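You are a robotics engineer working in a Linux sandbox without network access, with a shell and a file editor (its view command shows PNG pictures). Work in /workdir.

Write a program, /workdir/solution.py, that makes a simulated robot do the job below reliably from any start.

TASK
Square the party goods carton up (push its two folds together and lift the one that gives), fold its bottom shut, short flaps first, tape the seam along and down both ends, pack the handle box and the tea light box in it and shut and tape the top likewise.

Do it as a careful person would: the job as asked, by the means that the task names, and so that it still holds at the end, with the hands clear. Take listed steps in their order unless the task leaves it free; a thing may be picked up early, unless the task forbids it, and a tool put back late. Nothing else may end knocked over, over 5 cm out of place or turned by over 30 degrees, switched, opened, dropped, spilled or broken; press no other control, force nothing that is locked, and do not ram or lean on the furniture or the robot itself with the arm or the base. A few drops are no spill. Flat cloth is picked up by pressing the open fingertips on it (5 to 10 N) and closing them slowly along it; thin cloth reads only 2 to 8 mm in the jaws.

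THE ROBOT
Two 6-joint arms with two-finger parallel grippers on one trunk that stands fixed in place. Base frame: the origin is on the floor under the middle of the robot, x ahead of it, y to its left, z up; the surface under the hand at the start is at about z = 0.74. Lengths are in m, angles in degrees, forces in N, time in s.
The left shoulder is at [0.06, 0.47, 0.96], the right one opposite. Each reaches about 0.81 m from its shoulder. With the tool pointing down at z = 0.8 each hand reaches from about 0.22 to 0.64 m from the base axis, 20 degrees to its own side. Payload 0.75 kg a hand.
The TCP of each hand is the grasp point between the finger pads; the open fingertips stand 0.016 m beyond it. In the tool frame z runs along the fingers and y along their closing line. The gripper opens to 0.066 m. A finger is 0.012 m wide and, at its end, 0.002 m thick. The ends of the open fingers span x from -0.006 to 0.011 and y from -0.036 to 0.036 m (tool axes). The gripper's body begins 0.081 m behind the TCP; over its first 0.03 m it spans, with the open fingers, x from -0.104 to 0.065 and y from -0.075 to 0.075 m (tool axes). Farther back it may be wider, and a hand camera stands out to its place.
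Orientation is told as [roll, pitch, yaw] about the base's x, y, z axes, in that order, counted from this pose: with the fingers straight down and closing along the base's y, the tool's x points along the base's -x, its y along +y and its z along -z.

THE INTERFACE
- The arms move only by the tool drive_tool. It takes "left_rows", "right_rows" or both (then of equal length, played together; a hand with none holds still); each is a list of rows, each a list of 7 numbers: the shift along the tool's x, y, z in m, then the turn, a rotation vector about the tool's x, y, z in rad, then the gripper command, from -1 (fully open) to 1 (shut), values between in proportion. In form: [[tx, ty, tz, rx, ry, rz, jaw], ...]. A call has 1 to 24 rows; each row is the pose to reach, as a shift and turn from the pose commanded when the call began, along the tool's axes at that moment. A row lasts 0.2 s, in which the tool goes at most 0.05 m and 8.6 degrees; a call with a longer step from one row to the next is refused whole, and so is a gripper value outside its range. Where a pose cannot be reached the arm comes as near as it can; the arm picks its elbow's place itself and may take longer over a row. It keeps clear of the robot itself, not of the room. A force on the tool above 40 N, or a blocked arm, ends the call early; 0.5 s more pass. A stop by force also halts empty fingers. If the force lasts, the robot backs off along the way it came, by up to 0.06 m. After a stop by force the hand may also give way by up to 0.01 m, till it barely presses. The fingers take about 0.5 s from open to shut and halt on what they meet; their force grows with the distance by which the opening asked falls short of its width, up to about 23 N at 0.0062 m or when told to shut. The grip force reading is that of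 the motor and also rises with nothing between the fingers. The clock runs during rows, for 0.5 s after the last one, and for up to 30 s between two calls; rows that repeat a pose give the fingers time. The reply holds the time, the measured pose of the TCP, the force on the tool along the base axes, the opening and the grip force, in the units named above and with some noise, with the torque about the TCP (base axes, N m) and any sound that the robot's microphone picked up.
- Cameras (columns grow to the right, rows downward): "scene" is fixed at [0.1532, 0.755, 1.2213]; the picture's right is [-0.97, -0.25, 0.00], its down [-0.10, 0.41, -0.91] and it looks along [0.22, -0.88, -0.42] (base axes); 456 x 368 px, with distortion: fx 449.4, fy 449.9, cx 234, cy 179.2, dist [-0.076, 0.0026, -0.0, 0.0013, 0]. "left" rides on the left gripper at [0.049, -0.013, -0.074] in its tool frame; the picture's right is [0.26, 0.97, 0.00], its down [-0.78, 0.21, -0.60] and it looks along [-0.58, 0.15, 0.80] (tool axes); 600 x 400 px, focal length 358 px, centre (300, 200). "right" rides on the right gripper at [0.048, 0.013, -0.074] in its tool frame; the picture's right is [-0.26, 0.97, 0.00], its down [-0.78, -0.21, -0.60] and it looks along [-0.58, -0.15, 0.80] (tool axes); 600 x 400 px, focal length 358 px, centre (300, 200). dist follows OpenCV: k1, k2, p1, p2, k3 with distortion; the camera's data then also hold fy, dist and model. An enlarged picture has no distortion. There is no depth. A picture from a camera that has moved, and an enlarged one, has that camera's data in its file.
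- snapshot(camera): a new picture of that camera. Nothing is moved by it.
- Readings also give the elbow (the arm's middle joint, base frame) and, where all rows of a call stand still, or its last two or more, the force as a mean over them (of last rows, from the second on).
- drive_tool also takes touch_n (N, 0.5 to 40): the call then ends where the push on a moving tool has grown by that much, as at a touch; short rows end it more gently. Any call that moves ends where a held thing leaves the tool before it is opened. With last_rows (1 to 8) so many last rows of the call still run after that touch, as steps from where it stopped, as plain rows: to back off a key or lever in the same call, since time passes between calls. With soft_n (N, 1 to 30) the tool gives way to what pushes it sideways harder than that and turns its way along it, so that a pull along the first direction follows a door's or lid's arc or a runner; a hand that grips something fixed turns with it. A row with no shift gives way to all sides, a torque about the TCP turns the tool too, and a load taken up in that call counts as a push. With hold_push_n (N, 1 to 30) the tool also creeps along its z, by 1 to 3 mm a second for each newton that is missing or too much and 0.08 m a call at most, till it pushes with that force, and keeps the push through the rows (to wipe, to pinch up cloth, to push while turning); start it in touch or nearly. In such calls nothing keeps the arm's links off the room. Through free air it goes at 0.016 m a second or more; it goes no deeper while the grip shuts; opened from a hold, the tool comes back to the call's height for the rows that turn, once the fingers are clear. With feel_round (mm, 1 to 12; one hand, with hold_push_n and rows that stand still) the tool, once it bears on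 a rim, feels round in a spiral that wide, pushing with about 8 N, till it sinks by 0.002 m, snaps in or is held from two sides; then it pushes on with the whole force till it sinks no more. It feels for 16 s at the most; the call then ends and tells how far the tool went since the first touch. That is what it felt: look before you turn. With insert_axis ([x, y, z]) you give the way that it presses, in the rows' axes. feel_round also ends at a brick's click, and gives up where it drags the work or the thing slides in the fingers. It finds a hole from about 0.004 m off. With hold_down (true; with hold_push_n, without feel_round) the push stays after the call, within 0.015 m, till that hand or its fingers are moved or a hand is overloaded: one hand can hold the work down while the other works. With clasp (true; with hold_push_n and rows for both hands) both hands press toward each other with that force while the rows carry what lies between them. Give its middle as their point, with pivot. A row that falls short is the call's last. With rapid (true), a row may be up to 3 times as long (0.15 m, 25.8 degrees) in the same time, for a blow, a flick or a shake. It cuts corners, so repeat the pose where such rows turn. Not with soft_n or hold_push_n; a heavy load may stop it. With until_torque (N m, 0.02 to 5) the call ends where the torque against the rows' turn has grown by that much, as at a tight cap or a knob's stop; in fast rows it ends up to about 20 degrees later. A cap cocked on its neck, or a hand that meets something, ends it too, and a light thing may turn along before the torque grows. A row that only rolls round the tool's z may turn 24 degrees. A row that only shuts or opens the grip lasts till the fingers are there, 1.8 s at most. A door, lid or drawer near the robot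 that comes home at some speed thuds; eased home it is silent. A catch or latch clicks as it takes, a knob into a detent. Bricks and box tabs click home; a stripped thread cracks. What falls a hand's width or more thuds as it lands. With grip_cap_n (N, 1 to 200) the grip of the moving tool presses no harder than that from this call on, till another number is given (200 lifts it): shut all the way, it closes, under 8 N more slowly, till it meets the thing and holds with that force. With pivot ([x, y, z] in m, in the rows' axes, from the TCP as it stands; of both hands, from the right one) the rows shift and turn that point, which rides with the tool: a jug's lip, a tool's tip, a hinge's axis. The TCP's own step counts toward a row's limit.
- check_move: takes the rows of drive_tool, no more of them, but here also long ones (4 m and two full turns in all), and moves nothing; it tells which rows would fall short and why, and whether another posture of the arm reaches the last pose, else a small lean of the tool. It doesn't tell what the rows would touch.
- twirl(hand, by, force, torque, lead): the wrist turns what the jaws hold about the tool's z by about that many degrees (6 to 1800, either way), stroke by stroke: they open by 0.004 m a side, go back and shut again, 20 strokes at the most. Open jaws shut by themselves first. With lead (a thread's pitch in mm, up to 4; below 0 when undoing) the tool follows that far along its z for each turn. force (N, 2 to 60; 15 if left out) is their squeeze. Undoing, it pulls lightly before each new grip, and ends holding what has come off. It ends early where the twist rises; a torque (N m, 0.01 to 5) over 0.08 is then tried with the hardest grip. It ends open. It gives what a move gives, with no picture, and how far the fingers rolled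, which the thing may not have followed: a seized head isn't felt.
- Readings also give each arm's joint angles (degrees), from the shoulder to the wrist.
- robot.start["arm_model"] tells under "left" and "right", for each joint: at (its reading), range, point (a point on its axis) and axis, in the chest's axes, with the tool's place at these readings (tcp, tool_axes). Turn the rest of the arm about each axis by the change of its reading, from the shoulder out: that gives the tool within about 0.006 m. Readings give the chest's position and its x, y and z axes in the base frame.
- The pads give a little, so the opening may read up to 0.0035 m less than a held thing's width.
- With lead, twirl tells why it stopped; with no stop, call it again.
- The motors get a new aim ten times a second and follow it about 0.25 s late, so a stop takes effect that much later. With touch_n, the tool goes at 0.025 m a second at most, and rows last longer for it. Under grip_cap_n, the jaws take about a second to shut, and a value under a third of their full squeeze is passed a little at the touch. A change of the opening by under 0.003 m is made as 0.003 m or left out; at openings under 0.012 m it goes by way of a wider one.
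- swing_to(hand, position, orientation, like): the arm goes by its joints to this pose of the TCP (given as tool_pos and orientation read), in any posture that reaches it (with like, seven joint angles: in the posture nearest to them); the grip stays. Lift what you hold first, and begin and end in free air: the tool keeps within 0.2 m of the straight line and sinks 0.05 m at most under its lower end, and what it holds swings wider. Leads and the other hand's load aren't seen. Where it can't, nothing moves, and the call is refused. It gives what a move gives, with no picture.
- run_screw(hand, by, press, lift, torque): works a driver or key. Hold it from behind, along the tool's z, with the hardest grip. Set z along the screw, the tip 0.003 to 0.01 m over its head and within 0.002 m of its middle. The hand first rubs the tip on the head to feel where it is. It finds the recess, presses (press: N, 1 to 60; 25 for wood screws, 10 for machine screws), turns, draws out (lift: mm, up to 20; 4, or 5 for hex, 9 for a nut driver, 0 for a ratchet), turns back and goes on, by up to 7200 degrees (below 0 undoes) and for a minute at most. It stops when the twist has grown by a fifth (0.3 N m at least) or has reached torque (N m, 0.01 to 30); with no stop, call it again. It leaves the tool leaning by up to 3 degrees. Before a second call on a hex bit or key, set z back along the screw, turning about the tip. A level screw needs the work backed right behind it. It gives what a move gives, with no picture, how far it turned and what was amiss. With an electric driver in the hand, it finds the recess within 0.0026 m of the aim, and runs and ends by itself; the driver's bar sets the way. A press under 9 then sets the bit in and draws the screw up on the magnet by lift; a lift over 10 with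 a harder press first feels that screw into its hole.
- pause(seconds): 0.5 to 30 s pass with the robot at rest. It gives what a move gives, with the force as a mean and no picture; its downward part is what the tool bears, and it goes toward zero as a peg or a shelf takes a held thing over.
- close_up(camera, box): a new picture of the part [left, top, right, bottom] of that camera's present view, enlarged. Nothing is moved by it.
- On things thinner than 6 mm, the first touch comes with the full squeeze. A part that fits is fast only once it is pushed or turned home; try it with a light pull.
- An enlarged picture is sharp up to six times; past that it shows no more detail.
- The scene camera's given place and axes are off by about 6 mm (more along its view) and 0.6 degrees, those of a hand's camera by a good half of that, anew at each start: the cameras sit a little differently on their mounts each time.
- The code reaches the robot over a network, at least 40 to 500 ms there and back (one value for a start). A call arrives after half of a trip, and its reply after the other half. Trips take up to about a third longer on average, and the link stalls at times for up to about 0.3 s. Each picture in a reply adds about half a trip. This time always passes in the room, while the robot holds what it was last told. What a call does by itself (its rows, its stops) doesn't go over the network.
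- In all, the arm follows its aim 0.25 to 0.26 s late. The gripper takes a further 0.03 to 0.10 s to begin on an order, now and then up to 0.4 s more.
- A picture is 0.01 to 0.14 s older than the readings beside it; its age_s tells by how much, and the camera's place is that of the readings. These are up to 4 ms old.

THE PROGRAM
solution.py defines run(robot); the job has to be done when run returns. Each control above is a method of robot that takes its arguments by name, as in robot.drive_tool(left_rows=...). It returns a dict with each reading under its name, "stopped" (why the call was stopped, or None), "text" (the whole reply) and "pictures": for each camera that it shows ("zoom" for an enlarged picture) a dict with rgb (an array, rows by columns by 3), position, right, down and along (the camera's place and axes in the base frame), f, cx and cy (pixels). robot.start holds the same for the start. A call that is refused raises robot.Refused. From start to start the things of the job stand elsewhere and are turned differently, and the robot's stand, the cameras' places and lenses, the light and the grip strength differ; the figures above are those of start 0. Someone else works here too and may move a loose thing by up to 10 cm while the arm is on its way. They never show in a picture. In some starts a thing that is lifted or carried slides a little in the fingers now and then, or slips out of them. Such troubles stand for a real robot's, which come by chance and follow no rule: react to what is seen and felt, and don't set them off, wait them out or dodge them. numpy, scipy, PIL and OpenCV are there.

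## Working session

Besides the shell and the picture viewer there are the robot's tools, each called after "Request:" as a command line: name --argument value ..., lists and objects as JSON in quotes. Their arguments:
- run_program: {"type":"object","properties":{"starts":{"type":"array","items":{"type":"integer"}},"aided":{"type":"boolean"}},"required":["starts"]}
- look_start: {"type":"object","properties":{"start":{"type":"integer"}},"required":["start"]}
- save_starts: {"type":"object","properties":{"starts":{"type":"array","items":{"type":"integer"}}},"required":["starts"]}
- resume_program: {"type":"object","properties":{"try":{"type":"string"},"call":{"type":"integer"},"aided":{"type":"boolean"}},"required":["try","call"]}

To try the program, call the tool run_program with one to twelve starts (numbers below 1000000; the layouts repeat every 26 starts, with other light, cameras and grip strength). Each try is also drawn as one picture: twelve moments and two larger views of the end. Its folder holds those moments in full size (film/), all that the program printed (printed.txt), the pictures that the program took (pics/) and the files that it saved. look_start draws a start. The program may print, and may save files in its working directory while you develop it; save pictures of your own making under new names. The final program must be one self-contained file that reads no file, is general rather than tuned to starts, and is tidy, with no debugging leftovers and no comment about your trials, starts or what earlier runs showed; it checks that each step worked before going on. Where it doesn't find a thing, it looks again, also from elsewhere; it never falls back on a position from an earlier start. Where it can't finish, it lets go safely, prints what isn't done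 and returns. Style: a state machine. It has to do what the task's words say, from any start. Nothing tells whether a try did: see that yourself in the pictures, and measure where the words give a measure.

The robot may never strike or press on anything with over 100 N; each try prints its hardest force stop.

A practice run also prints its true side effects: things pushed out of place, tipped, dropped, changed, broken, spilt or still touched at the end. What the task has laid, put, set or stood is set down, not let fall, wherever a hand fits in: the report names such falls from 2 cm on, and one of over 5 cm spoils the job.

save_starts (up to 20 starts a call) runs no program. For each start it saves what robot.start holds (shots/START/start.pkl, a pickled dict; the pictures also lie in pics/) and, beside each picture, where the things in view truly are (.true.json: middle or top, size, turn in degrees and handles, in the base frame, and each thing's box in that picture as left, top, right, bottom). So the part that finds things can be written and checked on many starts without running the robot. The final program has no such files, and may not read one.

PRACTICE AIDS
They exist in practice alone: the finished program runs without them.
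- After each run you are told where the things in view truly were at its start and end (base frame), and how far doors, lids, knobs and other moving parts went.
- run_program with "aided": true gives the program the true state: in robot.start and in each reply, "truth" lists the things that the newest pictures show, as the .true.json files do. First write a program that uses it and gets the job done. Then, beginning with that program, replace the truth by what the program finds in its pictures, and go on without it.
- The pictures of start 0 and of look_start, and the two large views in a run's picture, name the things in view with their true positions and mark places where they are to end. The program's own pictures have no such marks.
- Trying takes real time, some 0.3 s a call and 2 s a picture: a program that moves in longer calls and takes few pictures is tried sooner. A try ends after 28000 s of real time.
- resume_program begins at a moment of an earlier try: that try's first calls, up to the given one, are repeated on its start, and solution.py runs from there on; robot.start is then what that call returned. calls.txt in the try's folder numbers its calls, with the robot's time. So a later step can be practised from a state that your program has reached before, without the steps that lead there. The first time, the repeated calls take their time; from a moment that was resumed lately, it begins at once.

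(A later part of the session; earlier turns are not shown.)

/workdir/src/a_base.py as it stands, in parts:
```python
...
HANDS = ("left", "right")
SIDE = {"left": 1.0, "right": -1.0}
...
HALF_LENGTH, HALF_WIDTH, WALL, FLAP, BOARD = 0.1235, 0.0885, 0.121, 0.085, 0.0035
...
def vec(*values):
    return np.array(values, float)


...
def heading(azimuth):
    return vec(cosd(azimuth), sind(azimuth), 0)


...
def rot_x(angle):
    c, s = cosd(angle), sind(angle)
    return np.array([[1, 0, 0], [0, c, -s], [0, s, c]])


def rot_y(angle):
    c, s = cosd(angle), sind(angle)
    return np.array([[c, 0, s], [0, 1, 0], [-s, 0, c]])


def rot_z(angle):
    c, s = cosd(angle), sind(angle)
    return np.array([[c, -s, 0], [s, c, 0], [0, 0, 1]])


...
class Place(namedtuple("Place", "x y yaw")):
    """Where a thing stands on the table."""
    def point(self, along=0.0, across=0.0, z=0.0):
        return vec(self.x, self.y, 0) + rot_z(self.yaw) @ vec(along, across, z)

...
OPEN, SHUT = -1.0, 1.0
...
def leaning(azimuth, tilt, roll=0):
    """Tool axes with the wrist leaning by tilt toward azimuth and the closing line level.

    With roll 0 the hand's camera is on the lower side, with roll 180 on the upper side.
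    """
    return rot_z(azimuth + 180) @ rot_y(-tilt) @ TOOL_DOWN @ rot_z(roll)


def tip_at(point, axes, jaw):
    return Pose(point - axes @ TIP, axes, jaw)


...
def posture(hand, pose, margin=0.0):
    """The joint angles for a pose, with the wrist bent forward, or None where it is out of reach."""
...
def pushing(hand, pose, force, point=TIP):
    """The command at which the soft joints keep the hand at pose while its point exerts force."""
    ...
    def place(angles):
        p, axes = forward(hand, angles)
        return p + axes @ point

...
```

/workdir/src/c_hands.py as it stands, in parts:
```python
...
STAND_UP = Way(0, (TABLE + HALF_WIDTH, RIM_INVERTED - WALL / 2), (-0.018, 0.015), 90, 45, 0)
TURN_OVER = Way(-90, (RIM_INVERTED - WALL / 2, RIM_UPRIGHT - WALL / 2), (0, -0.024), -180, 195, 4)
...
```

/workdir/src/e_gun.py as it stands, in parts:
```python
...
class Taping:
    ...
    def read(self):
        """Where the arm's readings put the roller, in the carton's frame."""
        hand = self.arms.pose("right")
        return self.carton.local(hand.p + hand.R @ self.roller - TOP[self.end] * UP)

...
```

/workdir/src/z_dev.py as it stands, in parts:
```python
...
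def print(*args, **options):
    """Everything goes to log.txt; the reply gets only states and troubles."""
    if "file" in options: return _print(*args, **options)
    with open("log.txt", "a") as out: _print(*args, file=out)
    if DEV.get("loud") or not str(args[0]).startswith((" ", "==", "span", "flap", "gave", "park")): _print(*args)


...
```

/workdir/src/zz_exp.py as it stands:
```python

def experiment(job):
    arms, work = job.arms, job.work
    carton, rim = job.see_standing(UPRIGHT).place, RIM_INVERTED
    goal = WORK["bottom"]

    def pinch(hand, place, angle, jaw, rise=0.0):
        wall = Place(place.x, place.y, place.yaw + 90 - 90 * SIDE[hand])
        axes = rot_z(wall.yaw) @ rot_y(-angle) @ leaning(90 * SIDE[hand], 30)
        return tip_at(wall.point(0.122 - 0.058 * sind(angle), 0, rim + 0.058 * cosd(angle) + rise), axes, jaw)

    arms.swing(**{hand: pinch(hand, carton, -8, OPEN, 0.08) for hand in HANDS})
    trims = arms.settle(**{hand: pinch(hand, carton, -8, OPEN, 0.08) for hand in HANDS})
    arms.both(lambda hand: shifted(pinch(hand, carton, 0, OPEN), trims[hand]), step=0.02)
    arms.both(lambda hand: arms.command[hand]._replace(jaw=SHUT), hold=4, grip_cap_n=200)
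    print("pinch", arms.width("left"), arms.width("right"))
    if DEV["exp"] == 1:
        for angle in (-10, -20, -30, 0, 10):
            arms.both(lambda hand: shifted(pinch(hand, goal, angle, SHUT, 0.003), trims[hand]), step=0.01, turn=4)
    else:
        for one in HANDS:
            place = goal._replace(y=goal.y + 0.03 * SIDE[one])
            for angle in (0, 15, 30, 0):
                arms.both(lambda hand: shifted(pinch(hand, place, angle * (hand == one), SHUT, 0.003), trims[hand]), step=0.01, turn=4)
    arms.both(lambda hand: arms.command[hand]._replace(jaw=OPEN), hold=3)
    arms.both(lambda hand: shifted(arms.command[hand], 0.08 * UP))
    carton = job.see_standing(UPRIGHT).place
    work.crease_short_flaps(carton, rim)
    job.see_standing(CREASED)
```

```bash
cd /workdir; cut -c1-190 runs/108_start7/trace.txt | sed 's/crease_short_flaps/cr/;s/experiment/ex/' | tail -n +6 | head -20
```

```text
[83] ex:2059 l (370 82 1005) d(-2 -1 6) F(-2 5 1) w3 r (393 -152 1003) d(-2 5 3) F(1 2 3) w3   C [376 -39 886] -84.0 90 lw [89.2, -2.6, -0.6, -0.0]
[85] ex:2068 l (388 94 1004) d(-8 -10 2) F(2 -11 7) w3 r (397 -138 1005) d(1 -2 2) F(-4 -6 -1) w3   C [386 -26 888] -87.0 90 lw [87.1, -1.7, 0.8, -0.0]
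[87] ex:2068 l (392 86 1005) d(-5 -4 5) F(-6 7 2) w3 r (395 -135 1004) d(-2 1 1) F(-3 -4 -2) w3   C [387 -22 887] -89.0 90 lw [88.3, 9.9, 0.9, -0.0]
[89] ex:2068 l (394 71 1001) d(-3 -4 7) F(-6 11 1) w3 r (395 -135 1004) d(-1 1 1) F(-2 -4 -1) w3   C [388 -22 887] -89.0 90 lw [88.9, 24.9, 1.1, -0.0]
[91] ex:2068 l (392 97 1004) d(-5 -8 3) F(3 -11 8) w3 r (395 -135 1004) d(-1 1 1) F(-3 -4 -1) w3   C [388 -22 887] -89.0 90 lw [88.2, -0.9, 0.7, -0.0]
[93] ex:2068 l (396 43 1004) d(-1 -2 3) F(-6 9 -3) w3 r (393 -189 1003) d(-3 7 1) F(5 8 3) w3   C [389 -75 886] -90.0 90 lw [91.1, -0.4, 0.1, -0.0]
[95] ex:2068 l (394 42 1004) d(-3 -3 3) F(-5 8 -3) w2 r (394 -179 1002) d(-2 2 1) F(-3 -5 -1) w3   C [388 -77 887] -90.0 90 lw [90.4, -0.5, 11.1, -0.0]
[97] ex:2068 l (394 41 1004) d(-3 -3 3) F(-6 7 -3) w2 r (396 -167 997) d(-0 -0 2) F(-3 -5 0) w4   C [389 -77 887] -89.0 90 lw [89.9, -0.5, 24.2, -0.0]
[99] ex:2068 l (394 41 1004) d(-3 -3 3) F(-3 4 -1) w3 r (396 -191 1003) d(-1 5 1) F(6 9 4) w3   C [389 -78 887] -89.0 90 lw [89.6, -0.7, 0.6, -0.0]
[101] ex:2069 l (396 44 1003) d(-0 -1 2) F(-4 8 -3) w66 r (396 -195 1001) d(-1 1 -2) F(3 5 1) w66   C [389 -78 886] -89.0 90 lw [89.6, 4.9, 6.0, -0.0]
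[103] ex:2070 l (397 44 1083) d(1 -1 2) F(-6 12 -7) w66 r (395 -197 1075) d(-2 -1 -8) F(1 -0 -4) w66   C [389 -78 886] -89.0 90 lw [89.6, 4.9, 6.0, -0.0]
[105] see:1595 l (276 261 1218) d(2 -1 1) F(5 -4 6) w66 r (276 -339 1215) d(1 -4 -2) F(1 2 -4) w66   [('carton right wall', 89.6), ('carton left wall', 89.6)]
[110] cr:1067 l (391 46 1095) d(2 3 -1) F(-8 9 -7) w0 r (393 -195 1100) d(2 -3 4) F(1 0 3) w0   C [389 -78 886] -89.0 90 lw [89.6, 4.9, 6.0, -0.0]
[112] cr:1068 l (391 45 1002) d(3 2 -9) F(10 -9 3) w0 r (392 -186 1024) d(1 6 13) F(4 3 13) w0   C [389 -82 890] -89.0 90 lw [89.4, 4.9, 17.0, -0.0]
[114] cr:1069 l (397 8 961) d(8 9 3) F(-7 11 0) w0 r (395 -152 966) d(4 -5 9) F(-0 -2 6) w0   C [ 387 -113  886] -87.0 90 lw [87.4, 13.8, 75.5, 0.0]
[116] cr:1071 l (396 8 938) d(8 4 17) F(-7 11 9) w0 r (393 -154 932) d(4 -1 6) F(-2 -3 2) w0   C [ 387 -118  886] -87.0 90 lw [87.8, 8.0, 100.5, 0.0]
[118] cr:1076 l (395 8 940) d(6 -6 26) F(4 -5 19) w0 r (389 -157 920) d(-2 6 7) F(-1 1 4) w0   C [ 385 -119  886] -87.0 90 lw [87.8, 12.6, 109.6, 0.0]
[120] cr:1078 l (397 11 940) d(-7 -20 42) F(-6 3 23) w0 r (394 -171 904) d(-6 10 4) F(-4 -0 0) w0   C [ 388 -116  888] -87.0 90 lw [87.4, 15.6, 127.3, 0.0]
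[122] cr:1078 l (402 8 939) d(-2 -17 36) F(5 -9 25) w0 r (398 -189 897) d(-2 4 3) F(-6 -4 -1) w0   C [ 394 -118  886] -87.0 90 lw [87.0, 8.0, 139.7, 0.0]
[124] cr:1078 l (407 24 933) d(3 -12 38) F(-8 9 20) w0 r (399 -173 898) d(-1 2 -7) F(8 5 -1) w0   C [ 394 -119  887] -86.0 90 lw [87.1, 18.7, 129.4, 0.0]
```

```bash
cd /workdir; cat > /tmp/chk.py <<'E'
exec(open('/workdir/src/a_base.py').read()+open('/workdir/src/c_hands.py').read())
def palm(way,hand, place, z, angle, outside):
    half = HALF_WIDTH if way.wall % 180 else HALF_LENGTH
    frame = rot_z(place.yaw + way.wall - 90)
    offset = vec(way.offset[0], SIDE[hand] * (half + outside), way.offset[1])
    axes = rot_x(SIDE[hand] * way.droop) @ rot_y(way.twist + angle) @ leaning(SIDE[hand] * 90, 90)
    return tip_at(place.point(z=z) + frame @ rot_y(angle) @ offset, frame @ axes, OPEN)
for way,yaws in ((STAND_UP,(70,80,90,100,110)),(TURN_OVER,(155,167,177))):
  for yaw in yaws:
    for x in (0.33,0.39,0.45):
        row=[]
        for y in np.arange(-0.2,0.11,0.05):
            pl=Place(x,y,yaw); w=0;g=0
            for h in HANDS:
                p=palm(way,h,pl,way.heights[0],0,0)
                try:
                    c=pushing(h,p,-SIDE[h]*22*heading(yaw+way.wall)); g=max(g,np.linalg.norm(c.p-p.p)); q=posture(h,c,-50); w=max(w,q[4])
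                except Exception: w=999
            row.append('%3d/%2d'%(w,g*1e3))
        print(yaw,x,*row)
E
python3 /tmp/chk.py
```

```text
70 0.33  91/73  99/65 103/58 102/51  96/46  92/40  94/36
70 0.39  91/86  93/78  94/70  92/64  90/57  94/52  97/47
70 0.45 999/23  88/92  87/84  88/77  92/70  96/65  99/59
80 0.33  89/56  91/50  93/45  93/40  90/36  88/32  90/29
80 0.39  90/68  89/62  89/57  87/51  85/47  88/43  91/39
80 0.45  90/82  88/76  86/70  83/64  85/59  89/55  93/51
90 0.33  90/38  90/35  89/32  88/29  86/26  88/29  89/32
90 0.39  92/49  90/46  88/42  86/39  83/36  86/39  88/42
90 0.45  94/62  91/58  88/54  85/50  81/47  85/50  88/54
100 0.33  95/24  92/26  90/29  88/32  90/36  93/40  93/45
100 0.39  97/34  94/36  91/39  88/43  85/47  87/51  89/57
100 0.45 100/45  96/48  93/51  89/55  85/59  83/64  86/70
110 0.33 100/29  97/32  94/36  92/40  96/46 102/51 103/58
110 0.39 104/39 100/43  97/47  94/52  90/57  92/64  94/70
110 0.45 107/51 103/55  99/59  96/65  92/70  88/77  87/84
155 0.33  92/89  96/79  94/71  89/63  86/55  89/49  92/43
155 0.39 999/14  87/93  85/84  85/75  88/68  92/61  95/55
155 0.45 999/22 999/22 999/22  88/89  91/81  95/74  99/67
167 0.33  86/68  87/61  86/55  83/49  80/44  83/39  86/35
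167 0.39  85/81  83/74  81/67  78/61  80/56  84/50  87/46
167 0.45  83/96  81/88  78/81  77/75  81/69  85/63  89/59
177 0.33  86/49  85/45  83/41  81/37  77/34  81/30  83/33
177 0.39  87/61  84/57  81/52  78/48  76/44  80/41  83/43
177 0.45  87/75  84/70  80/65  76/61  75/57  79/53  83/55
```

```bash
cd /workdir; wc -l src/*.py; cat src/a_base.py
```

```text
   353 src/a_base.py
   463 src/b_eyes.py
   320 src/c_hands.py
   133 src/d_boxes.py
   264 src/e_gun.py
   332 src/f_job.py
   175 src/z_dev.py
    30 src/zz_exp.py
  2070 total
"""Erects the party goods carton, tapes its bottom, packs the two boxes and tapes its top.

The job is a state machine (see Job): each state looks, acts, checks its result and names the
next state. Lengths are in m, angles in degrees, forces in N, all in the robot's base frame.
"""
import copy
import itertools
import math
from collections import Counter, namedtuple

import cv2
import numpy as np
from scipy import ndimage
from scipy.spatial.transform import Rotation

TABLE = 0.74
HANDS = ("left", "right")
SIDE = {"left": 1.0, "right": -1.0}

# The carton: outer half sizes, wall height, flap length, and the flat blank about its front wall.
HALF_LENGTH, HALF_WIDTH, WALL, FLAP, BOARD = 0.1235, 0.0885, 0.121, 0.085, 0.0035
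FOLDS = {"left": 0.12, "right": -0.29}
RIM_INVERTED = TABLE + FLAP + WALL
RIM_UPRIGHT = TABLE + 2 * BOARD + WALL
RIM = {"bottom": RIM_INVERTED, "top": RIM_UPRIGHT}
TOP = {end: rim + BOARD for end, rim in RIM.items()}
BOX_SIZES = {"handle box": (0.15, 0.055, 0.038), "tea light box": (0.125, 0.045, 0.036)}
BOX_COLOURS = {"handle box": "purple", "tea light box": "orange"}

# The tape gun as it lies, from the middle of its roll and the table: where it is gripped, and its roller.
GUN_GRIP, GUN_ROLLER = np.array([-0.118, -0.0265, 0.029]), np.array([0.105, -0.06, 0.029])
ROLLER_RADIUS, ROLLER_END, TAPE_WIDTH = 0.012, 0.027, 0.048


class Trouble(Exception):
    """A step did not work out."""


class Unseen(Trouble):
    """A thing is not in the pictures where it was looked for."""


class Dropped(Trouble):
    """What the hand held has left it."""


# ---------------------------------------------------------------------------- geometry

def vec(*values):
    return np.array(values, float)


UP = vec(0, 0, 1)


def sind(angle):
    return math.sin(math.radians(angle))


def cosd(angle):
    return math.cos(math.radians(angle))


def wrap(angle, period=360):
    return (angle + period / 2) % period - period / 2


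def unit(v):
    return np.asarray(v, float) / np.linalg.norm(v)


def heading(azimuth):
    return vec(cosd(azimuth), sind(azimuth), 0)


def azimuth_of(v):
    return math.degrees(math.atan2(v[1], v[0]))


def rot_x(angle):
    c, s = cosd(angle), sind(angle)
    return np.array([[1, 0, 0], [0, c, -s], [0, s, c]])


def rot_y(angle):
    c, s = cosd(angle), sind(angle)
    return np.array([[c, 0, s], [0, 1, 0], [-s, 0, c]])


def rot_z(angle):
    c, s = cosd(angle), sind(angle)
    return np.array([[c, -s, 0], [s, c, 0], [0, 0, 1]])


def rotvec(matrix):
    return Rotation.from_matrix(matrix).as_rotvec()


def turned(vector):
    return Rotation.from_rotvec(vector).as_matrix()


class Place(namedtuple("Place", "x y yaw")):
    """Where a thing stands on the table."""

    def point(self, along=0.0, across=0.0, z=0.0):
        return vec(self.x, self.y, 0) + rot_z(self.yaw) @ vec(along, across, z)

    def local(self, point):
        return (point - self.point()) @ rot_z(self.yaw)

    def distance(self, other):
        return math.hypot(self.x - other.x, self.y - other.y)

    def toward(self, other, share):
        return Place(*(a + (b - a) * share for a, b in zip(self, other)))

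    def corners(self, length, width):
        return np.array([self.point(a * length / 2, b * width / 2)
                         for a, b in ((1, 1), (-1, 1), (-1, -1), (1, -1))])


# ---------------------------------------------------------------------------- the arms

Pose = namedtuple("Pose", "p R jaw")
OPEN, SHUT = -1.0, 1.0
TIP = vec(0.003, 0, 0.016)
TOOL_DOWN = np.diag([-1.0, 1.0, -1.0])
SHOULDER = {"left": vec(0.06, 0.47, 0.96), "right": vec(0.06, -0.47, 0.96)}
UPPER_ARM, FOREARM, HAND = math.hypot(0.3, 0.06), 0.3, 0.1997
ELBOW_OFFSET = math.degrees(math.atan2(0.06, 0.3))
WRIST_TO_TOOL = np.array([[0, 0, 1.0], [0, 1, 0], [-1, 0, 0]])
JOINT_LOW, JOINT_HIGH = vec(-175, -104, 2, -175, -105, -175), vec(175, 70, 178, 175, 126, 175)
STIFFNESS = vec(85, 240, 350, 140, 600, 20)


def jaw_for(width):
    return float(np.clip(1 - 2 * width / 0.066, OPEN, SHUT))


def leaning(azimuth, tilt, roll=0):
    """Tool axes with the wrist leaning by tilt toward azimuth and the closing line level.

    With roll 0 the hand's camera is on the lower side, with roll 180 on the upper side.
    """
    return rot_z(azimuth + 180) @ rot_y(-tilt) @ TOOL_DOWN @ rot_z(roll)


def tip_at(point, axes, jaw):
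    return Pose(point - axes @ TIP, axes, jaw)


def shifted(pose, shift):
    return pose._replace(p=pose.p + shift)


RESTING = {hand: Pose(vec(0.30, 0.30 * SIDE[hand], 1.20), leaning(100 * SIDE[hand], 18), OPEN) for hand in HANDS}


def forward(hand, q):
    """The tool's place and axes at the joint angles q."""
    side = -SIDE[hand]
    base = rot_z(side * q[0])
    forearm = base @ rot_y(q[1] + q[2] - 90)
    wrist = SHOULDER[hand] + base @ rot_y(q[1] + ELBOW_OFFSET) @ UP * UPPER_ARM + forearm[:, 0] * FOREARM
    axes = forearm @ rot_x(side * q[3]) @ rot_y(q[4]) @ rot_x(side * q[5]) @ WRIST_TO_TOOL
    return wrist + axes[:, 2] * HAND, axes


def stretch(hand, pose):
    """How far the wrist is from the shoulder."""
    return np.linalg.norm(pose.p - pose.R[:, 2] * HAND - SHOULDER[hand])


def posture(hand, pose, margin=0.0):
    """The joint angles for a pose, with the wrist bent forward, or None where it is out of reach."""
    side, reach = -SIDE[hand], stretch(hand, pose)
    if not 0.1 < reach < UPPER_ARM + FOREARM - 1e-4:
        return None
    wrist = pose.p - pose.R[:, 2] * HAND - SHOULDER[hand]
    at_shoulder = math.acos((UPPER_ARM ** 2 + reach ** 2 - FOREARM ** 2) / (2 * UPPER_ARM * reach))
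    at_elbow = math.acos((UPPER_ARM ** 2 + FOREARM ** 2 - reach ** 2) / (2 * UPPER_ARM * FOREARM))
    swing = azimuth_of(wrist)
    lift = math.degrees(math.atan2(math.hypot(*wrist[:2]), wrist[2]) - at_shoulder) - ELBOW_OFFSET
    bend = 180 - math.degrees(at_elbow) + ELBOW_OFFSET
    m = (rot_z(swing) @ rot_y(lift + bend - 90)).T @ pose.R @ WRIST_TO_TOOL.T
    q = vec(side * swing, lift, bend, side * math.degrees(math.atan2(m[1, 0], -m[2, 0])),
            math.degrees(math.acos(np.clip(m[0, 0], -1, 1))), side * math.degrees(math.atan2(m[0, 1], m[0, 2])))
    return q if min((q - JOINT_LOW).min(), (JOINT_HIGH - q).min()) >= margin else None


def within_reach(hand, *poses):
    """Whether the arm takes all these poses with something to spare."""
    postures = [posture(hand, pose, 4) for pose in poses]
    return (all(q is not None and q[4] > 12 for q in postures)
            and all(stretch(hand, pose) < 0.596 for pose in poses)
            and all(np.abs(a - b).max() < 120 for a, b in zip(postures, postures[1:])))


def viewpoint(hand, target, azimuth, distance):
    """A pose from which the hand's camera sees target between the open fingers, as nearly as asked as may be."""
    sight = unit(vec(-0.47, 0.12 * SIDE[hand], 0.88))
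    camera = vec(0.049, -0.013 * SIDE[hand], -0.074)
    for turn, nearer, tilt in itertools.product((0, -15, 15, -30, 30), (0, 0.05, 0.1),
                                                (15, 20, 25, 30, 35, 40, 45, 10, 5, 0)):
        axes = leaning((azimuth + turn) * SIDE[hand], tilt)
        pose = Pose(target - axes @ ((distance - nearer) * sight + camera), axes, OPEN)
        if pose.p[0] > 0.22 and abs(pose.p[1]) < 0.6 and pose.p[2] > 1.02 and within_reach(hand, pose):
            return pose
    return RESTING[hand]


def pushing(hand, pose, force, point=TIP):
    """The command at which the soft joints keep the hand at pose while its point exerts force."""
    q = posture(hand, pose, -10)
    if q is None:
        raise Trouble(f"the {hand} hand cannot reach where it has to push")

    def place(angles):
        p, axes = forward(hand, angles)
        return p + axes @ point

    jacobian = np.array([place(q + 0.01 * e) - place(q) for e in np.eye(6)]) / math.radians(0.01)
    return Pose(*forward(hand, q + np.degrees(jacobian @ force / STIFFNESS)), pose.jaw)


class Arms:
    """Drives the hands through poses in the base frame and keeps the latest readings."""

    def __init__(self, robot):
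        self.robot = robot
        self.readings = robot.start
        self.heard = ""
        self.command = {hand: self.pose(hand, OPEN) for hand in HANDS}

    def call(self, tool, **arguments):
        try:
            reply = getattr(self.robot, tool)(**arguments)
        except self.robot.Refused as refusal:
            raise Trouble(f"the robot refused: {refusal}") from refusal
        if "left_tool_pos" in reply:
            self.readings = reply
        self.heard += " ".join(line for line in reply["text"].splitlines() if line.startswith("heard"))
        return reply

    def listen(self):
        """The sounds since the last time of asking."""
        heard, self.heard = self.heard, ""
        return heard

    def pose(self, hand, jaw=None):
        turn = Rotation.from_euler("xyz", self.readings[hand + "_orientation"], degrees=True)
        return Pose(vec(*self.readings[hand + "_tool_pos"]), turn.as_matrix() @ TOOL_DOWN, jaw)

    def tip(self, hand):
        pose = self.pose(hand)
        return pose.p + pose.R @ TIP

    def width(self, hand):
        return self.readings[hand + "_width"]

    def force(self, hand):
        return vec(*self.readings[hand + "_wrist_force"])

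    def torque(self, hand):
        return vec(*self.readings[hand + "_ft_torque"])

    def move(self, left=None, right=None, step=0.035, turn=7.0, hold=1, **options):
        """Goes in straight lines through a pose, or a list of poses, for each hand that is given."""
        paths = {hand: path if isinstance(path, list) else [path]
                 for hand, path in zip(HANDS, (left, right)) if path is not None}
        rows = {hand: [self.command[hand]] for hand in paths}
        for index in range(max(len(path) for path in paths.values())):
            legs = {}
            for hand, path in paths.items():
                start, goal = rows[hand][-1], path[min(index, len(path) - 1)]
                legs[hand] = start, goal, rotvec(start.R.T @ goal.R)
            count = max(max(np.linalg.norm(goal.p - start.p) / step, math.degrees(np.linalg.norm(arc)) / turn)
                        for start, goal, arc in legs.values())
            count = max(1, math.ceil(count - 1e-6))
            for hand, (start, goal, arc) in legs.items():
                rows[hand] += [Pose(start.p + (goal.p - start.p) * share, start.R @ turned(arc * share), goal.jaw)
                               for share in np.arange(1, count + 1) / count]
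        rows = {hand: poses[1:] + poses[-1:] * hold for hand, poses in rows.items()}
        for hand, poses in rows.items():
            if posture(hand, poses[-1]) is None:
                raise Trouble(f"the {hand} hand cannot reach {poses[-1].p.round(3)}")
        for first in range(0, len(next(iter(rows.values()))), 24):
            self.drive({hand: poses[first:first + 24] for hand, poses in rows.items()}, options)

    def drive(self, rows, options):
        arguments = dict(options)
        for hand, poses in rows.items():
            p, axes, _ = self.command[hand]
            arguments[hand + "_rows"] = [
                [float(v) for v in (*((pose.p - p) @ axes), *rotvec(axes.T @ pose.R), pose.jaw)] for pose in poses]
        reply = self.call("drive_tool", **arguments)
        stop = reply["stopped"] or next((line for line in reply["text"].splitlines() if "out of reach" in line), None)
        for hand, poses in rows.items():
            self.command[hand] = self.pose(hand, poses[-1].jaw) if stop else poses[-1]
        if stop:
            raise (Dropped if "left the tool" in stop else Trouble)(stop.split(";")[0])

    def both(self, path_of, **options):
        self.move(**{hand: path_of(hand) for hand in HANDS}, **options)

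    def swing(self, left=None, right=None, step=0.035, turn=7.0):
        """Goes by the joints to a pose for each hand that is given."""
        goals = {hand: goal for hand, goal in zip(HANDS, (left, right)) if goal is not None}
        ends = {}
        for hand, goal in goals.items():
            start, end = posture(hand, self.command[hand], -10), posture(hand, goal)
            if start is None:
                start = np.delete(self.readings[hand + "_joint angles"], 2)
            if end is None:
                raise Trouble(f"the {hand} hand cannot reach {goal.p.round(3)}")
            ends[hand] = start, end
        for count in itertools.count(2):
            paths = {hand: [Pose(*forward(hand, start + (end - start) * share), goals[hand].jaw)
                            for share in np.linspace(0, 1, count + 1)] for hand, (start, end) in ends.items()}
            if all(np.linalg.norm(b.p - a.p) < step and math.degrees(np.linalg.norm(rotvec(a.R.T @ b.R))) < turn
                   for path in paths.values() for a, b in zip(path, path[1:])):
                break
        self.move(**{hand: path[1:] for hand, path in paths.items()}, step=step, turn=turn)

    def settle(self, axes=(1, 1, 1), tolerance=0.0015, **goals):
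        """Corrects the commands till the hands read where they should; returns the corrections."""
        for _ in range(4):
            errors = {hand: (goal.p - self.pose(hand).p) * axes for hand, goal in goals.items()}
            if all(np.abs(error).max() < tolerance for error in errors.values()):
                break
            self.move(**{hand: shifted(self.command[hand], np.clip(error, -0.012, 0.012))
                         for hand, error in errors.items()})
        return {hand: self.command[hand].p - goal.p for hand, goal in goals.items()}

    def grip(self, hand, jaw, hold=3, **options):
        self.move(**{hand: self.command[hand]._replace(jaw=jaw)}, hold=hold, **options)

    def retreat(self, hands=HANDS):
        """Lets go, draws the hands back along their fingers and lifts them clear of everything on the table."""
        for hand in hands:
            if self.width(hand) < 0.064 and self.width(hand) > 0.001:
                self.grip(hand, OPEN, grip_cap_n=200)
        for rise in (0.0, 0.1, 0.2, 0.3):
            goals = {}
            for hand in hands:
                pose = self.pose(hand, self.command[hand].jaw)
                back = shifted(pose, min(0.1, 1.08 - pose.p[2]) * UP if rise else -0.04 * pose.R[:, 2])
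                if pose.p[2] < 1.05 and posture(hand, back) is not None:
                    goals[hand] = back
            if goals:
                self.move(**goals, step=0.02)
        self.swing(**{hand: RESTING[hand] for hand in hands})
```

```bash
cd /workdir; cat src/c_hands.py
```

```text
# ---------------------------------------------------------------------------- handling the carton

BLANK_MIDDLE = sum(FOLDS.values()) / 2
ROLLING_AXIS = TABLE + 0.2
CLASP, MOST_GIVE = 22, 0.06
OVERBEND = 135
TWIST = 40

# A way to roll: the left hand's wall, the heights of the walls' middle before and after, the clasp's
# offset from it (ahead, up), the angle, and the hands' twist and droop at the outset.
Way = namedtuple("Way", "wall heights offset angle twist droop")
STAND_UP = Way(0, (TABLE + HALF_WIDTH, RIM_INVERTED - WALL / 2), (-0.018, 0.015), 90, 45, 0)
TURN_OVER = Way(-90, (RIM_INVERTED - WALL / 2, RIM_UPRIGHT - WALL / 2), (0, -0.024), -180, 195, 4)


def flap_point(carton, outward, hinge, rim, angle, radius, sideways=0.0):
    """A point just off a flap's outer face; outward is its wall's bearing in the carton's frame."""
    wall = Place(carton.x, carton.y, carton.yaw + outward)
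    return wall.point(hinge - radius * sind(angle) + 0.003 * cosd(angle), sideways,
                      rim + radius * cosd(angle) + 0.003 * sind(angle))


class CartonWork:
    """The moves that the two hands make on the carton."""

    def __init__(self, arms):
        self.arms = arms

    def drag(self, start, goal, grips):
        """Slides the flat blank under the fingertips; grips says how far along it each hand presses."""
        steps = math.ceil(max(start.distance(goal) / 0.02, abs(goal.yaw - start.yaw) / 4, 1))
        places = [start.toward(goal, share) for share in np.linspace(0, 1, steps + 1)]
        paths = {hand: self.pressing_path(hand, places, along) for hand, along in grips.items()}
        if not all(paths.values()):
            return False
        self.arms.swing(**{hand: shifted(path[0], 0.12 * UP) for hand, path in paths.items()})
        self.arms.move(**{hand: shifted(path[0], 0.015 * UP) for hand, path in paths.items()})
        pressed = {hand: [pushing(hand, pose, -(10 if pose.R[2, 2] < -cosd(16) else 20) * UP) for pose in path]
                   for hand, path in paths.items()}
        self.arms.move(**{hand: path[0] for hand, path in pressed.items()}, step=0.012)
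        self.arms.move(**pressed, step=0.025, hold=2)
        self.arms.move(**{hand: shifted(path[-1], 0.02 * UP) for hand, path in paths.items()}, step=0.015)
        self.arms.move(**{hand: shifted(path[-1], 0.12 * UP) for hand, path in paths.items()})
        return True

    @staticmethod
    def pressing_path(hand, places, along):
        """The most upright hand that reaches a spot of the blank at all of its places, if any does."""
        across = float(np.clip(min(place.x for place in places) - 0.35, -0.05, 0.04))
        points = [place.point(along, across, TABLE + 0.011) for place in places]
        lean = azimuth_of(SHOULDER[hand] - np.mean(points, axis=0))
        for tilt in (5, 15, 23, 30):
            path = [tip_at(point, leaning(lean, tilt), SHUT) for point in points]
            if within_reach(hand, shifted(path[0], 0.12 * UP), *path, shifted(path[-1], 0.12 * UP)):
                return path
        return None

    def raise_fold(self, blank, opening):
        """Pushes the two folds together and lifts the right one, till the carton lies open on its side.

        That fold gives only when its upper layer is pushed. So the right hand, leaning outward,
        stands on its outer finger, and the opening sets the height of the inner one.
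        """
        arms = self.arms
        along = heading(blank.yaw)
        jaws = {"left": SHUT, "right": jaw_for(opening)}
        axes = {hand: leaning(blank.yaw + 90 - 90 * SIDE[hand], 29, -90 * SIDE[hand]) for hand in HANDS}
        inner = {"left": TIP, "right": TIP + vec(0, opening / 2, 0)}
        standing = {"left": TABLE, "right": TABLE + opening * sind(29)}

        def finger(hand, point, inward=0.0, down=0.0):
            force = -inward * SIDE[hand] * along - down * UP
            return pushing(hand, Pose(point - axes[hand] @ inner[hand], axes[hand], jaws[hand]), force)

        def beside(hand, rise, down=0.0):
            return finger(hand, blank.point(FOLDS[hand] + SIDE[hand] * 0.018, 0, standing[hand] + rise), 0, down)

        def where(hand):
            pose = arms.pose(hand)
            return pose.p + pose.R @ inner[hand]

        arms.swing(**{hand: beside(hand, 0.13) for hand in HANDS})
        arms.both(lambda hand: beside(hand, 0.02))
        for rise in np.arange(0.002, -0.012, -0.003):
            hovering = [hand for hand in HANDS if rise > 0 or arms.force(hand)[2] < 9]
            if hovering:
                arms.move(**{hand: beside(hand, rise, 8) for hand in hovering}, step=0.006)
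        floor, stop = where("left")[2], where("right")
        arms.move(right=finger("right", stop, 0, 12))

        def anchor():
            return blank.point(blank.local(where("left"))[0], 0, floor)

        down, track = 6.5, [anchor()]
        while len(track) < 3 or (len(track) < 10 and np.linalg.norm(track[-1] - track[-3]) > 0.003):
            arms.move(left=finger("left", anchor(), 15, down), step=0.008)
            down = float(np.clip(down + 800 * (where("left")[2] - floor - 0.002), 3, 10))
            track.append(anchor())
        self.check_clasp((FOLDS["left"] - FOLDS["right"]) / 2)
        jaws["right"] = jaw_for(opening + 0.004)
        corner = where("left")
        arms.move(left=finger("left", corner, 15, 9), right=finger("right", stop, 20, 10), step=0.006, hold=2)
        arms.move(right=finger("right", where("right") + 0.025 * UP, 21), step=0.005, hold=2)
        corner, length = where("left"), np.linalg.norm(where("left") - where("right"))

        def lifting(angle, force):
            point = corner - (length - 0.17 + 0.17 * cosd(angle)) * along + (0.006 + 0.17 * sind(angle)) * UP
            inward, _, up = force * unit(corner - point) @ rot_z(blank.yaw)
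            return finger("right", point, inward, -up)

        arms.move(left=finger("left", corner, 11, 8), right=[lifting(20, 18), lifting(30, 14), lifting(38, 11)],
                  step=0.01)
        print("gave", length - np.linalg.norm(where("left") - where("right")))
        gave = np.linalg.norm(where("left") - where("right")) < length - 0.008
        if gave:
            arms.move(left=finger("left", corner, 9, 8), right=lifting(50, 7), step=0.01)
            axes["left"] = leaning(blank.yaw, 45, -90)
            arms.move(left=finger("left", corner, 5, 6), step=0.01)
            arms.move(right=[lifting(angle, 5) for angle in range(55, 111, 5)], step=0.015)
        else:
            arms.move(right=[lifting(25, 10), lifting(10, 10), lifting(2, 8)], step=0.01)
        arms.move(left=[finger("left", corner + share * (0.55 * along + UP)) for share in (0.005, 0.03, 0.25)],
                  step=0.02)
        if gave:
            arms.move(right=[lifting(angle, 0) for angle in range(115, OVERBEND + 1, 4)], step=0.012, hold=2)
            arms.move(right=[lifting(angle, 0) for angle in range(OVERBEND, 110, -4)], step=0.012)
        arms.move(right=[finger("right", where("right") - distance * axes["right"][:, 2])
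                         for distance in (0.01, 0.05, 0.15)], step=0.012)

    def roll(self, start, goal, way):
        """Clasps two opposite walls and turns the carton about the line between the hands.

        The hands stay nearly square to the walls, since a fingertip that leans slides off. They press
        less hard where an arm would give so far that it counts as blocked.
        """
        arms = self.arms
        half = HALF_WIDTH if way.wall % 180 else HALF_LENGTH
        start_z, goal_z = way.heights

        def palm(hand, place, z, angle, outside):
            frame = rot_z(place.yaw + way.wall - 90)
            offset = vec(way.offset[0], SIDE[hand] * (half + outside), way.offset[1])
            axes = rot_x(SIDE[hand] * way.droop) @ rot_y(way.twist + angle) @ leaning(SIDE[hand] * 90, 90)
            return tip_at(place.point(z=z) + frame @ rot_y(angle) @ offset, frame @ axes, OPEN)

        def clasp(hand, place, z, angle):
            def pressed(one, force):
                return pushing(one, palm(one, place, z, angle, 0), -SIDE[one] * force * heading(place.yaw + way.wall))

            give = max(np.linalg.norm(pressed(one, CLASP).p - pressed(one, 0).p) for one in HANDS)
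            return pressed(hand, CLASP * min(1, MOST_GIVE / give))

        def height(angle):
            return (rot_y(angle) @ vec(way.offset[0], 0, way.offset[1]))[2]

        def tips():
            return np.mean([arms.tip(hand)[2] for hand in HANDS])

        arms.swing(**{hand: palm(hand, start, start_z + 0.2, 0, 0.08) for hand in HANDS})
        arms.both(lambda hand: palm(hand, start, start_z + 0.004, 0, 0.05))
        arms.both(lambda hand: palm(hand, start, start_z + 0.004, 0, 0.01), step=0.012)
        arms.both(lambda hand: clasp(hand, start, start_z + 0.004, 0), step=0.01, hold=2)
        self.check_clasp(half)
        sag = tips() - start_z - height(0)
        arms.both(lambda hand: [clasp(hand, start.toward(goal, min(2 * share, 1)),
                                      ROLLING_AXIS - height(way.angle * share), way.angle * share)
                                for share in np.linspace(0, 1, abs(way.angle) // 10 + 1)]
                  + [clasp(hand, goal, goal_z + 0.02, way.angle)], step=0.02, turn=5.1)
        self.check_clasp(half)
        drop = tips() - (goal_z + height(way.angle) + sag) + 0.004
        arms.both(lambda hand: shifted(arms.command[hand], -drop * UP), step=0.008)
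        arms.both(lambda hand: palm(hand, goal, goal_z + 0.005, way.angle, 0.03), step=0.01)
        arms.both(lambda hand: palm(hand, goal, goal_z + 0.2, way.angle, 0.09))

    def check_clasp(self, half):
        span = np.linalg.norm(self.arms.tip("left") - self.arms.tip("right"))
        print("span", round(span - 2 * half, 4))
        if abs(span - 2 * half) > 0.025:
            raise Trouble("the carton is not between the hands")

    def steer(self, start, goal, rim):
        """Slides and turns the carton, holding it by the long flap that stands nearer to the right hand."""
        arms = self.arms

        def hand(place, rise, jaw):
            point = place.point(0, HALF_WIDTH - BOARD / 2, rim + FLAP - 0.03 + rise)
            return tip_at(point, leaning(place.yaw + 180, 12), jaw)

        arms.swing(right=hand(start, 0.07, OPEN))
        trim = arms.settle(right=hand(start, 0.07, OPEN))["right"]
        arms.move(right=shifted(hand(start, 0, OPEN), trim), step=0.015)
        arms.grip("right", SHUT, hold=4, grip_cap_n=200)
        print("flap", arms.width("right"))
        if not 0.0005 < arms.width("right") < 0.008:
            raise Trouble("the flap is not between the fingers")
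        steps = math.ceil(max(abs(goal.yaw - start.yaw) / 5, 1))
        arms.move(right=[shifted(hand(start.toward(goal, share), 0.004, SHUT), trim)
                         for share in np.linspace(0, 1, steps + 1)], step=0.015)
        arms.settle(axes=(1, 1, 0), tolerance=0.003, right=hand(goal, 0, SHUT))
        arms.grip("right", OPEN)
        arms.move(right=shifted(arms.command["right"], 0.08 * UP), step=0.025)

    def break_creases(self, fingers):
        """Folds two opposite flaps halfway in, the left one first, along the poses that fingers gives.

        A fresh crease resists and then gives at once, so the other hand braces its own flap near the hinge.
        """
        arms = self.arms
        stages = [(-8, 0.07, 80), (10, 0.07, 72), (25, 0.068, 58), (40, 0.064, 48), (52, 0.055, 48)]
        arms.swing(**{hand: shifted(fingers(hand, -50, 0.085, 55), 0.09 * UP) for hand in HANDS})
        arms.both(lambda hand: fingers(hand, -35, 0.075, 78))
        arms.settle(tolerance=0.003, **{hand: fingers(hand, -35, 0.075, 78) for hand in HANDS})
        arms.move(left=fingers("left", *stages[0]),
                  right=[fingers("right", -25, 0.045, 80), fingers("right", 6, 0.04, 80)], step=0.015, hold=0)
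        arms.move(left=[fingers("left", *stage) for stage in stages[1:] + [(58, 0.028, 52)]], step=0.015, hold=0)
        arms.move(right=[fingers("right", *stage) for stage in [(-16, 0.045, 80), (-12, 0.07, 80)] + stages],
                  step=0.015, hold=0)

    def break_short_flaps(self, carton, rim):
        """Folds both short flaps in for the first time; the open fingers keep the limp carton from shearing."""

        def fingers(hand, angle, radius, tilt):
            outward = 90 - 90 * SIDE[hand]
            point = flap_point(carton, outward, 0.12, rim, angle, radius)
            return tip_at(point, leaning(carton.yaw + outward, tilt, 180), OPEN)

        self.break_creases(fingers)
        self.arms.both(lambda hand: [fingers(hand, angle, 0.052, 46) for angle in (65, 85, 50, 15)]
                       + [shifted(fingers(hand, -10, 0.07, 40), 0.06 * UP)], step=0.02)

    def crease_short_flaps(self, carton, rim):
        """Presses both short flaps in against their walls, so that they stay below the rim when let go.

        The hands are twisted, which lets their bodies sink in between the long flaps. Where the
        carton is out of square, the flaps' corners catch on the rim, and a sway frees them.
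        """
        arms = self.arms

        def finger(hand, angle, radius, tilt, sway=0.0):
            outward = 90 - 90 * SIDE[hand]
            point = flap_point(carton, outward, 0.12, rim, angle, radius, sway)
            return tip_at(point, leaning(carton.yaw + outward, tilt, 180 + TWIST * SIDE[hand]), SHUT)

        def pressing(hand, tilt):
            while stretch(hand, finger(hand, 152 - tilt, 0.05, tilt)) > 0.59:
                tilt += 2
            return pushing(hand, finger(hand, 152 - tilt, 0.05, tilt), 9 * SIDE[hand] * heading(carton.yaw) - 3 * UP)

        arms.swing(**{hand: shifted(finger(hand, 5, 0.06, 25), 0.09 * UP) for hand in HANDS})
        arms.both(lambda hand: finger(hand, 5, 0.065, 25))
        arms.both(lambda hand: [finger(hand, 58, 0.055, 25), finger(hand, 80, 0.048, 22)], step=0.015, hold=0)
        for sway in (0, -0.008, -0.016, 0.008, 0.016, -0.012, -0.024, 0):
            arms.both(lambda hand: pushing(hand, finger(hand, 108, 0.045, 18, sway), -8 * UP), step=0.008, hold=2)
            if max(arms.tip(hand)[2] for hand in HANDS) < rim - 0.006:
                break
        else:
            raise Trouble("the short flaps do not pass the rim")
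        arms.both(lambda hand: [finger(hand, 125, 0.045, 10), finger(hand, 140, 0.045, 8)], step=0.015, hold=0)
        for lean in (0, 13, -13, 0):
            arms.both(lambda hand: pressing(hand, lean * SIDE[hand] if lean else 5), step=0.012, turn=4, hold=3)
        arms.both(lambda hand: [finger(hand, angle, 0.045, 6) for angle in (135, 110, 85)]
                  + [shifted(finger(hand, 85, 0.04, 5), 0.04 * UP), shifted(finger(hand, 85, 0.03, 15), 0.12 * UP)],
                  step=0.02)

    def shut_long_flaps(self, carton, rim):
        """Folds both long flaps down and leaves the left hand astride the seam, holding them."""
        arms = self.arms

        def fingers(hand, angle, radius=0.058, tilt=45, rise=0.0):
            outward = -90 * SIDE[hand]
            point = flap_point(carton, outward, 0.085, rim + BOARD, angle, radius, -0.03 * SIDE[hand]) + rise * UP
            return tip_at(point, leaning(carton.yaw + outward, tilt), OPEN)

        self.break_creases(fingers)
        arms.both(lambda hand: [fingers(hand, angle) for angle in (60, 72, 85)]
                  + [pushing(hand, fingers(hand, 90), -14 * UP)], step=0.015)
        arms.move(left=[fingers("left", angle) for angle in (75, 55, 35, 20)] + [fingers("left", 20, rise=0.04)],
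                  step=0.02)
        self.hold_seam(carton, rim + BOARD)
        arms.move(right=[fingers("right", 90, rise=0.02), fingers("right", 30, 0.08, rise=0.02),
                         fingers("right", -45, 0.09, rise=0.06)], step=0.02)

    def hold_seam(self, carton, top):
        """Brings the left hand down astride the near end of the seam, taking the left flap along."""
        arms = self.arms

        def astride(across, height):
            return tip_at(carton.point(0.078, across, top + height), leaning(carton.yaw - 22, 30), OPEN)

        arms.swing(left=astride(-0.05, 0.10))
        arms.move(left=astride(-0.04, 0.06))
        trim = arms.settle(axes=(1, 1, 0), left=astride(-0.04, 0.06))["left"]
        arms.move(left=[shifted(astride(*stage), trim) for stage in ((-0.02, 0.04), (-0.008, 0.025), (0, 0.008))],
                  step=0.012)
        arms.move(left=pushing("left", shifted(astride(0, 0), trim), -13 * UP), step=0.01)

    def lift_left(self):
        """Takes the left hand off the carton's top and to the side."""
        lifted = shifted(self.arms.pose("left", OPEN), 0.025 * UP)
        self.arms.move(left=[lifted, shifted(lifted, vec(0.02, 0.2, 0.04))], step=0.025)

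    def watch_from_left(self, carton, top):
        """Turns the left hand's camera on the carton's top from the side, clear of the gun's way."""
        sight, camera = unit(vec(-0.34, 0.12, 0.93)), vec(0.049, -0.013, -0.074)
        axes = leaning(86, 60, 180)
        self.arms.swing(left=Pose(carton.point(-0.015, 0, top) - axes @ (0.37 * sight + camera), axes, OPEN))

    def steady(self, carton, top):
        """Presses on the left flap from the side, clear of the seam, so that the carton does not slide."""
        arms = self.arms

        def fingers(across, height):
            return tip_at(carton.point(0, across, top + height), leaning(carton.yaw - 90, 30, 180), OPEN)

        arms.swing(left=fingers(-0.2, 0.06))
        arms.move(left=fingers(-0.056, 0.015), step=0.025)
        trim = arms.settle(axes=(1, 1, 0), left=fingers(-0.056, 0.015))["left"]
        arms.move(left=pushing("left", shifted(fingers(-0.066, 0), trim), -18 * UP), step=0.01)
```

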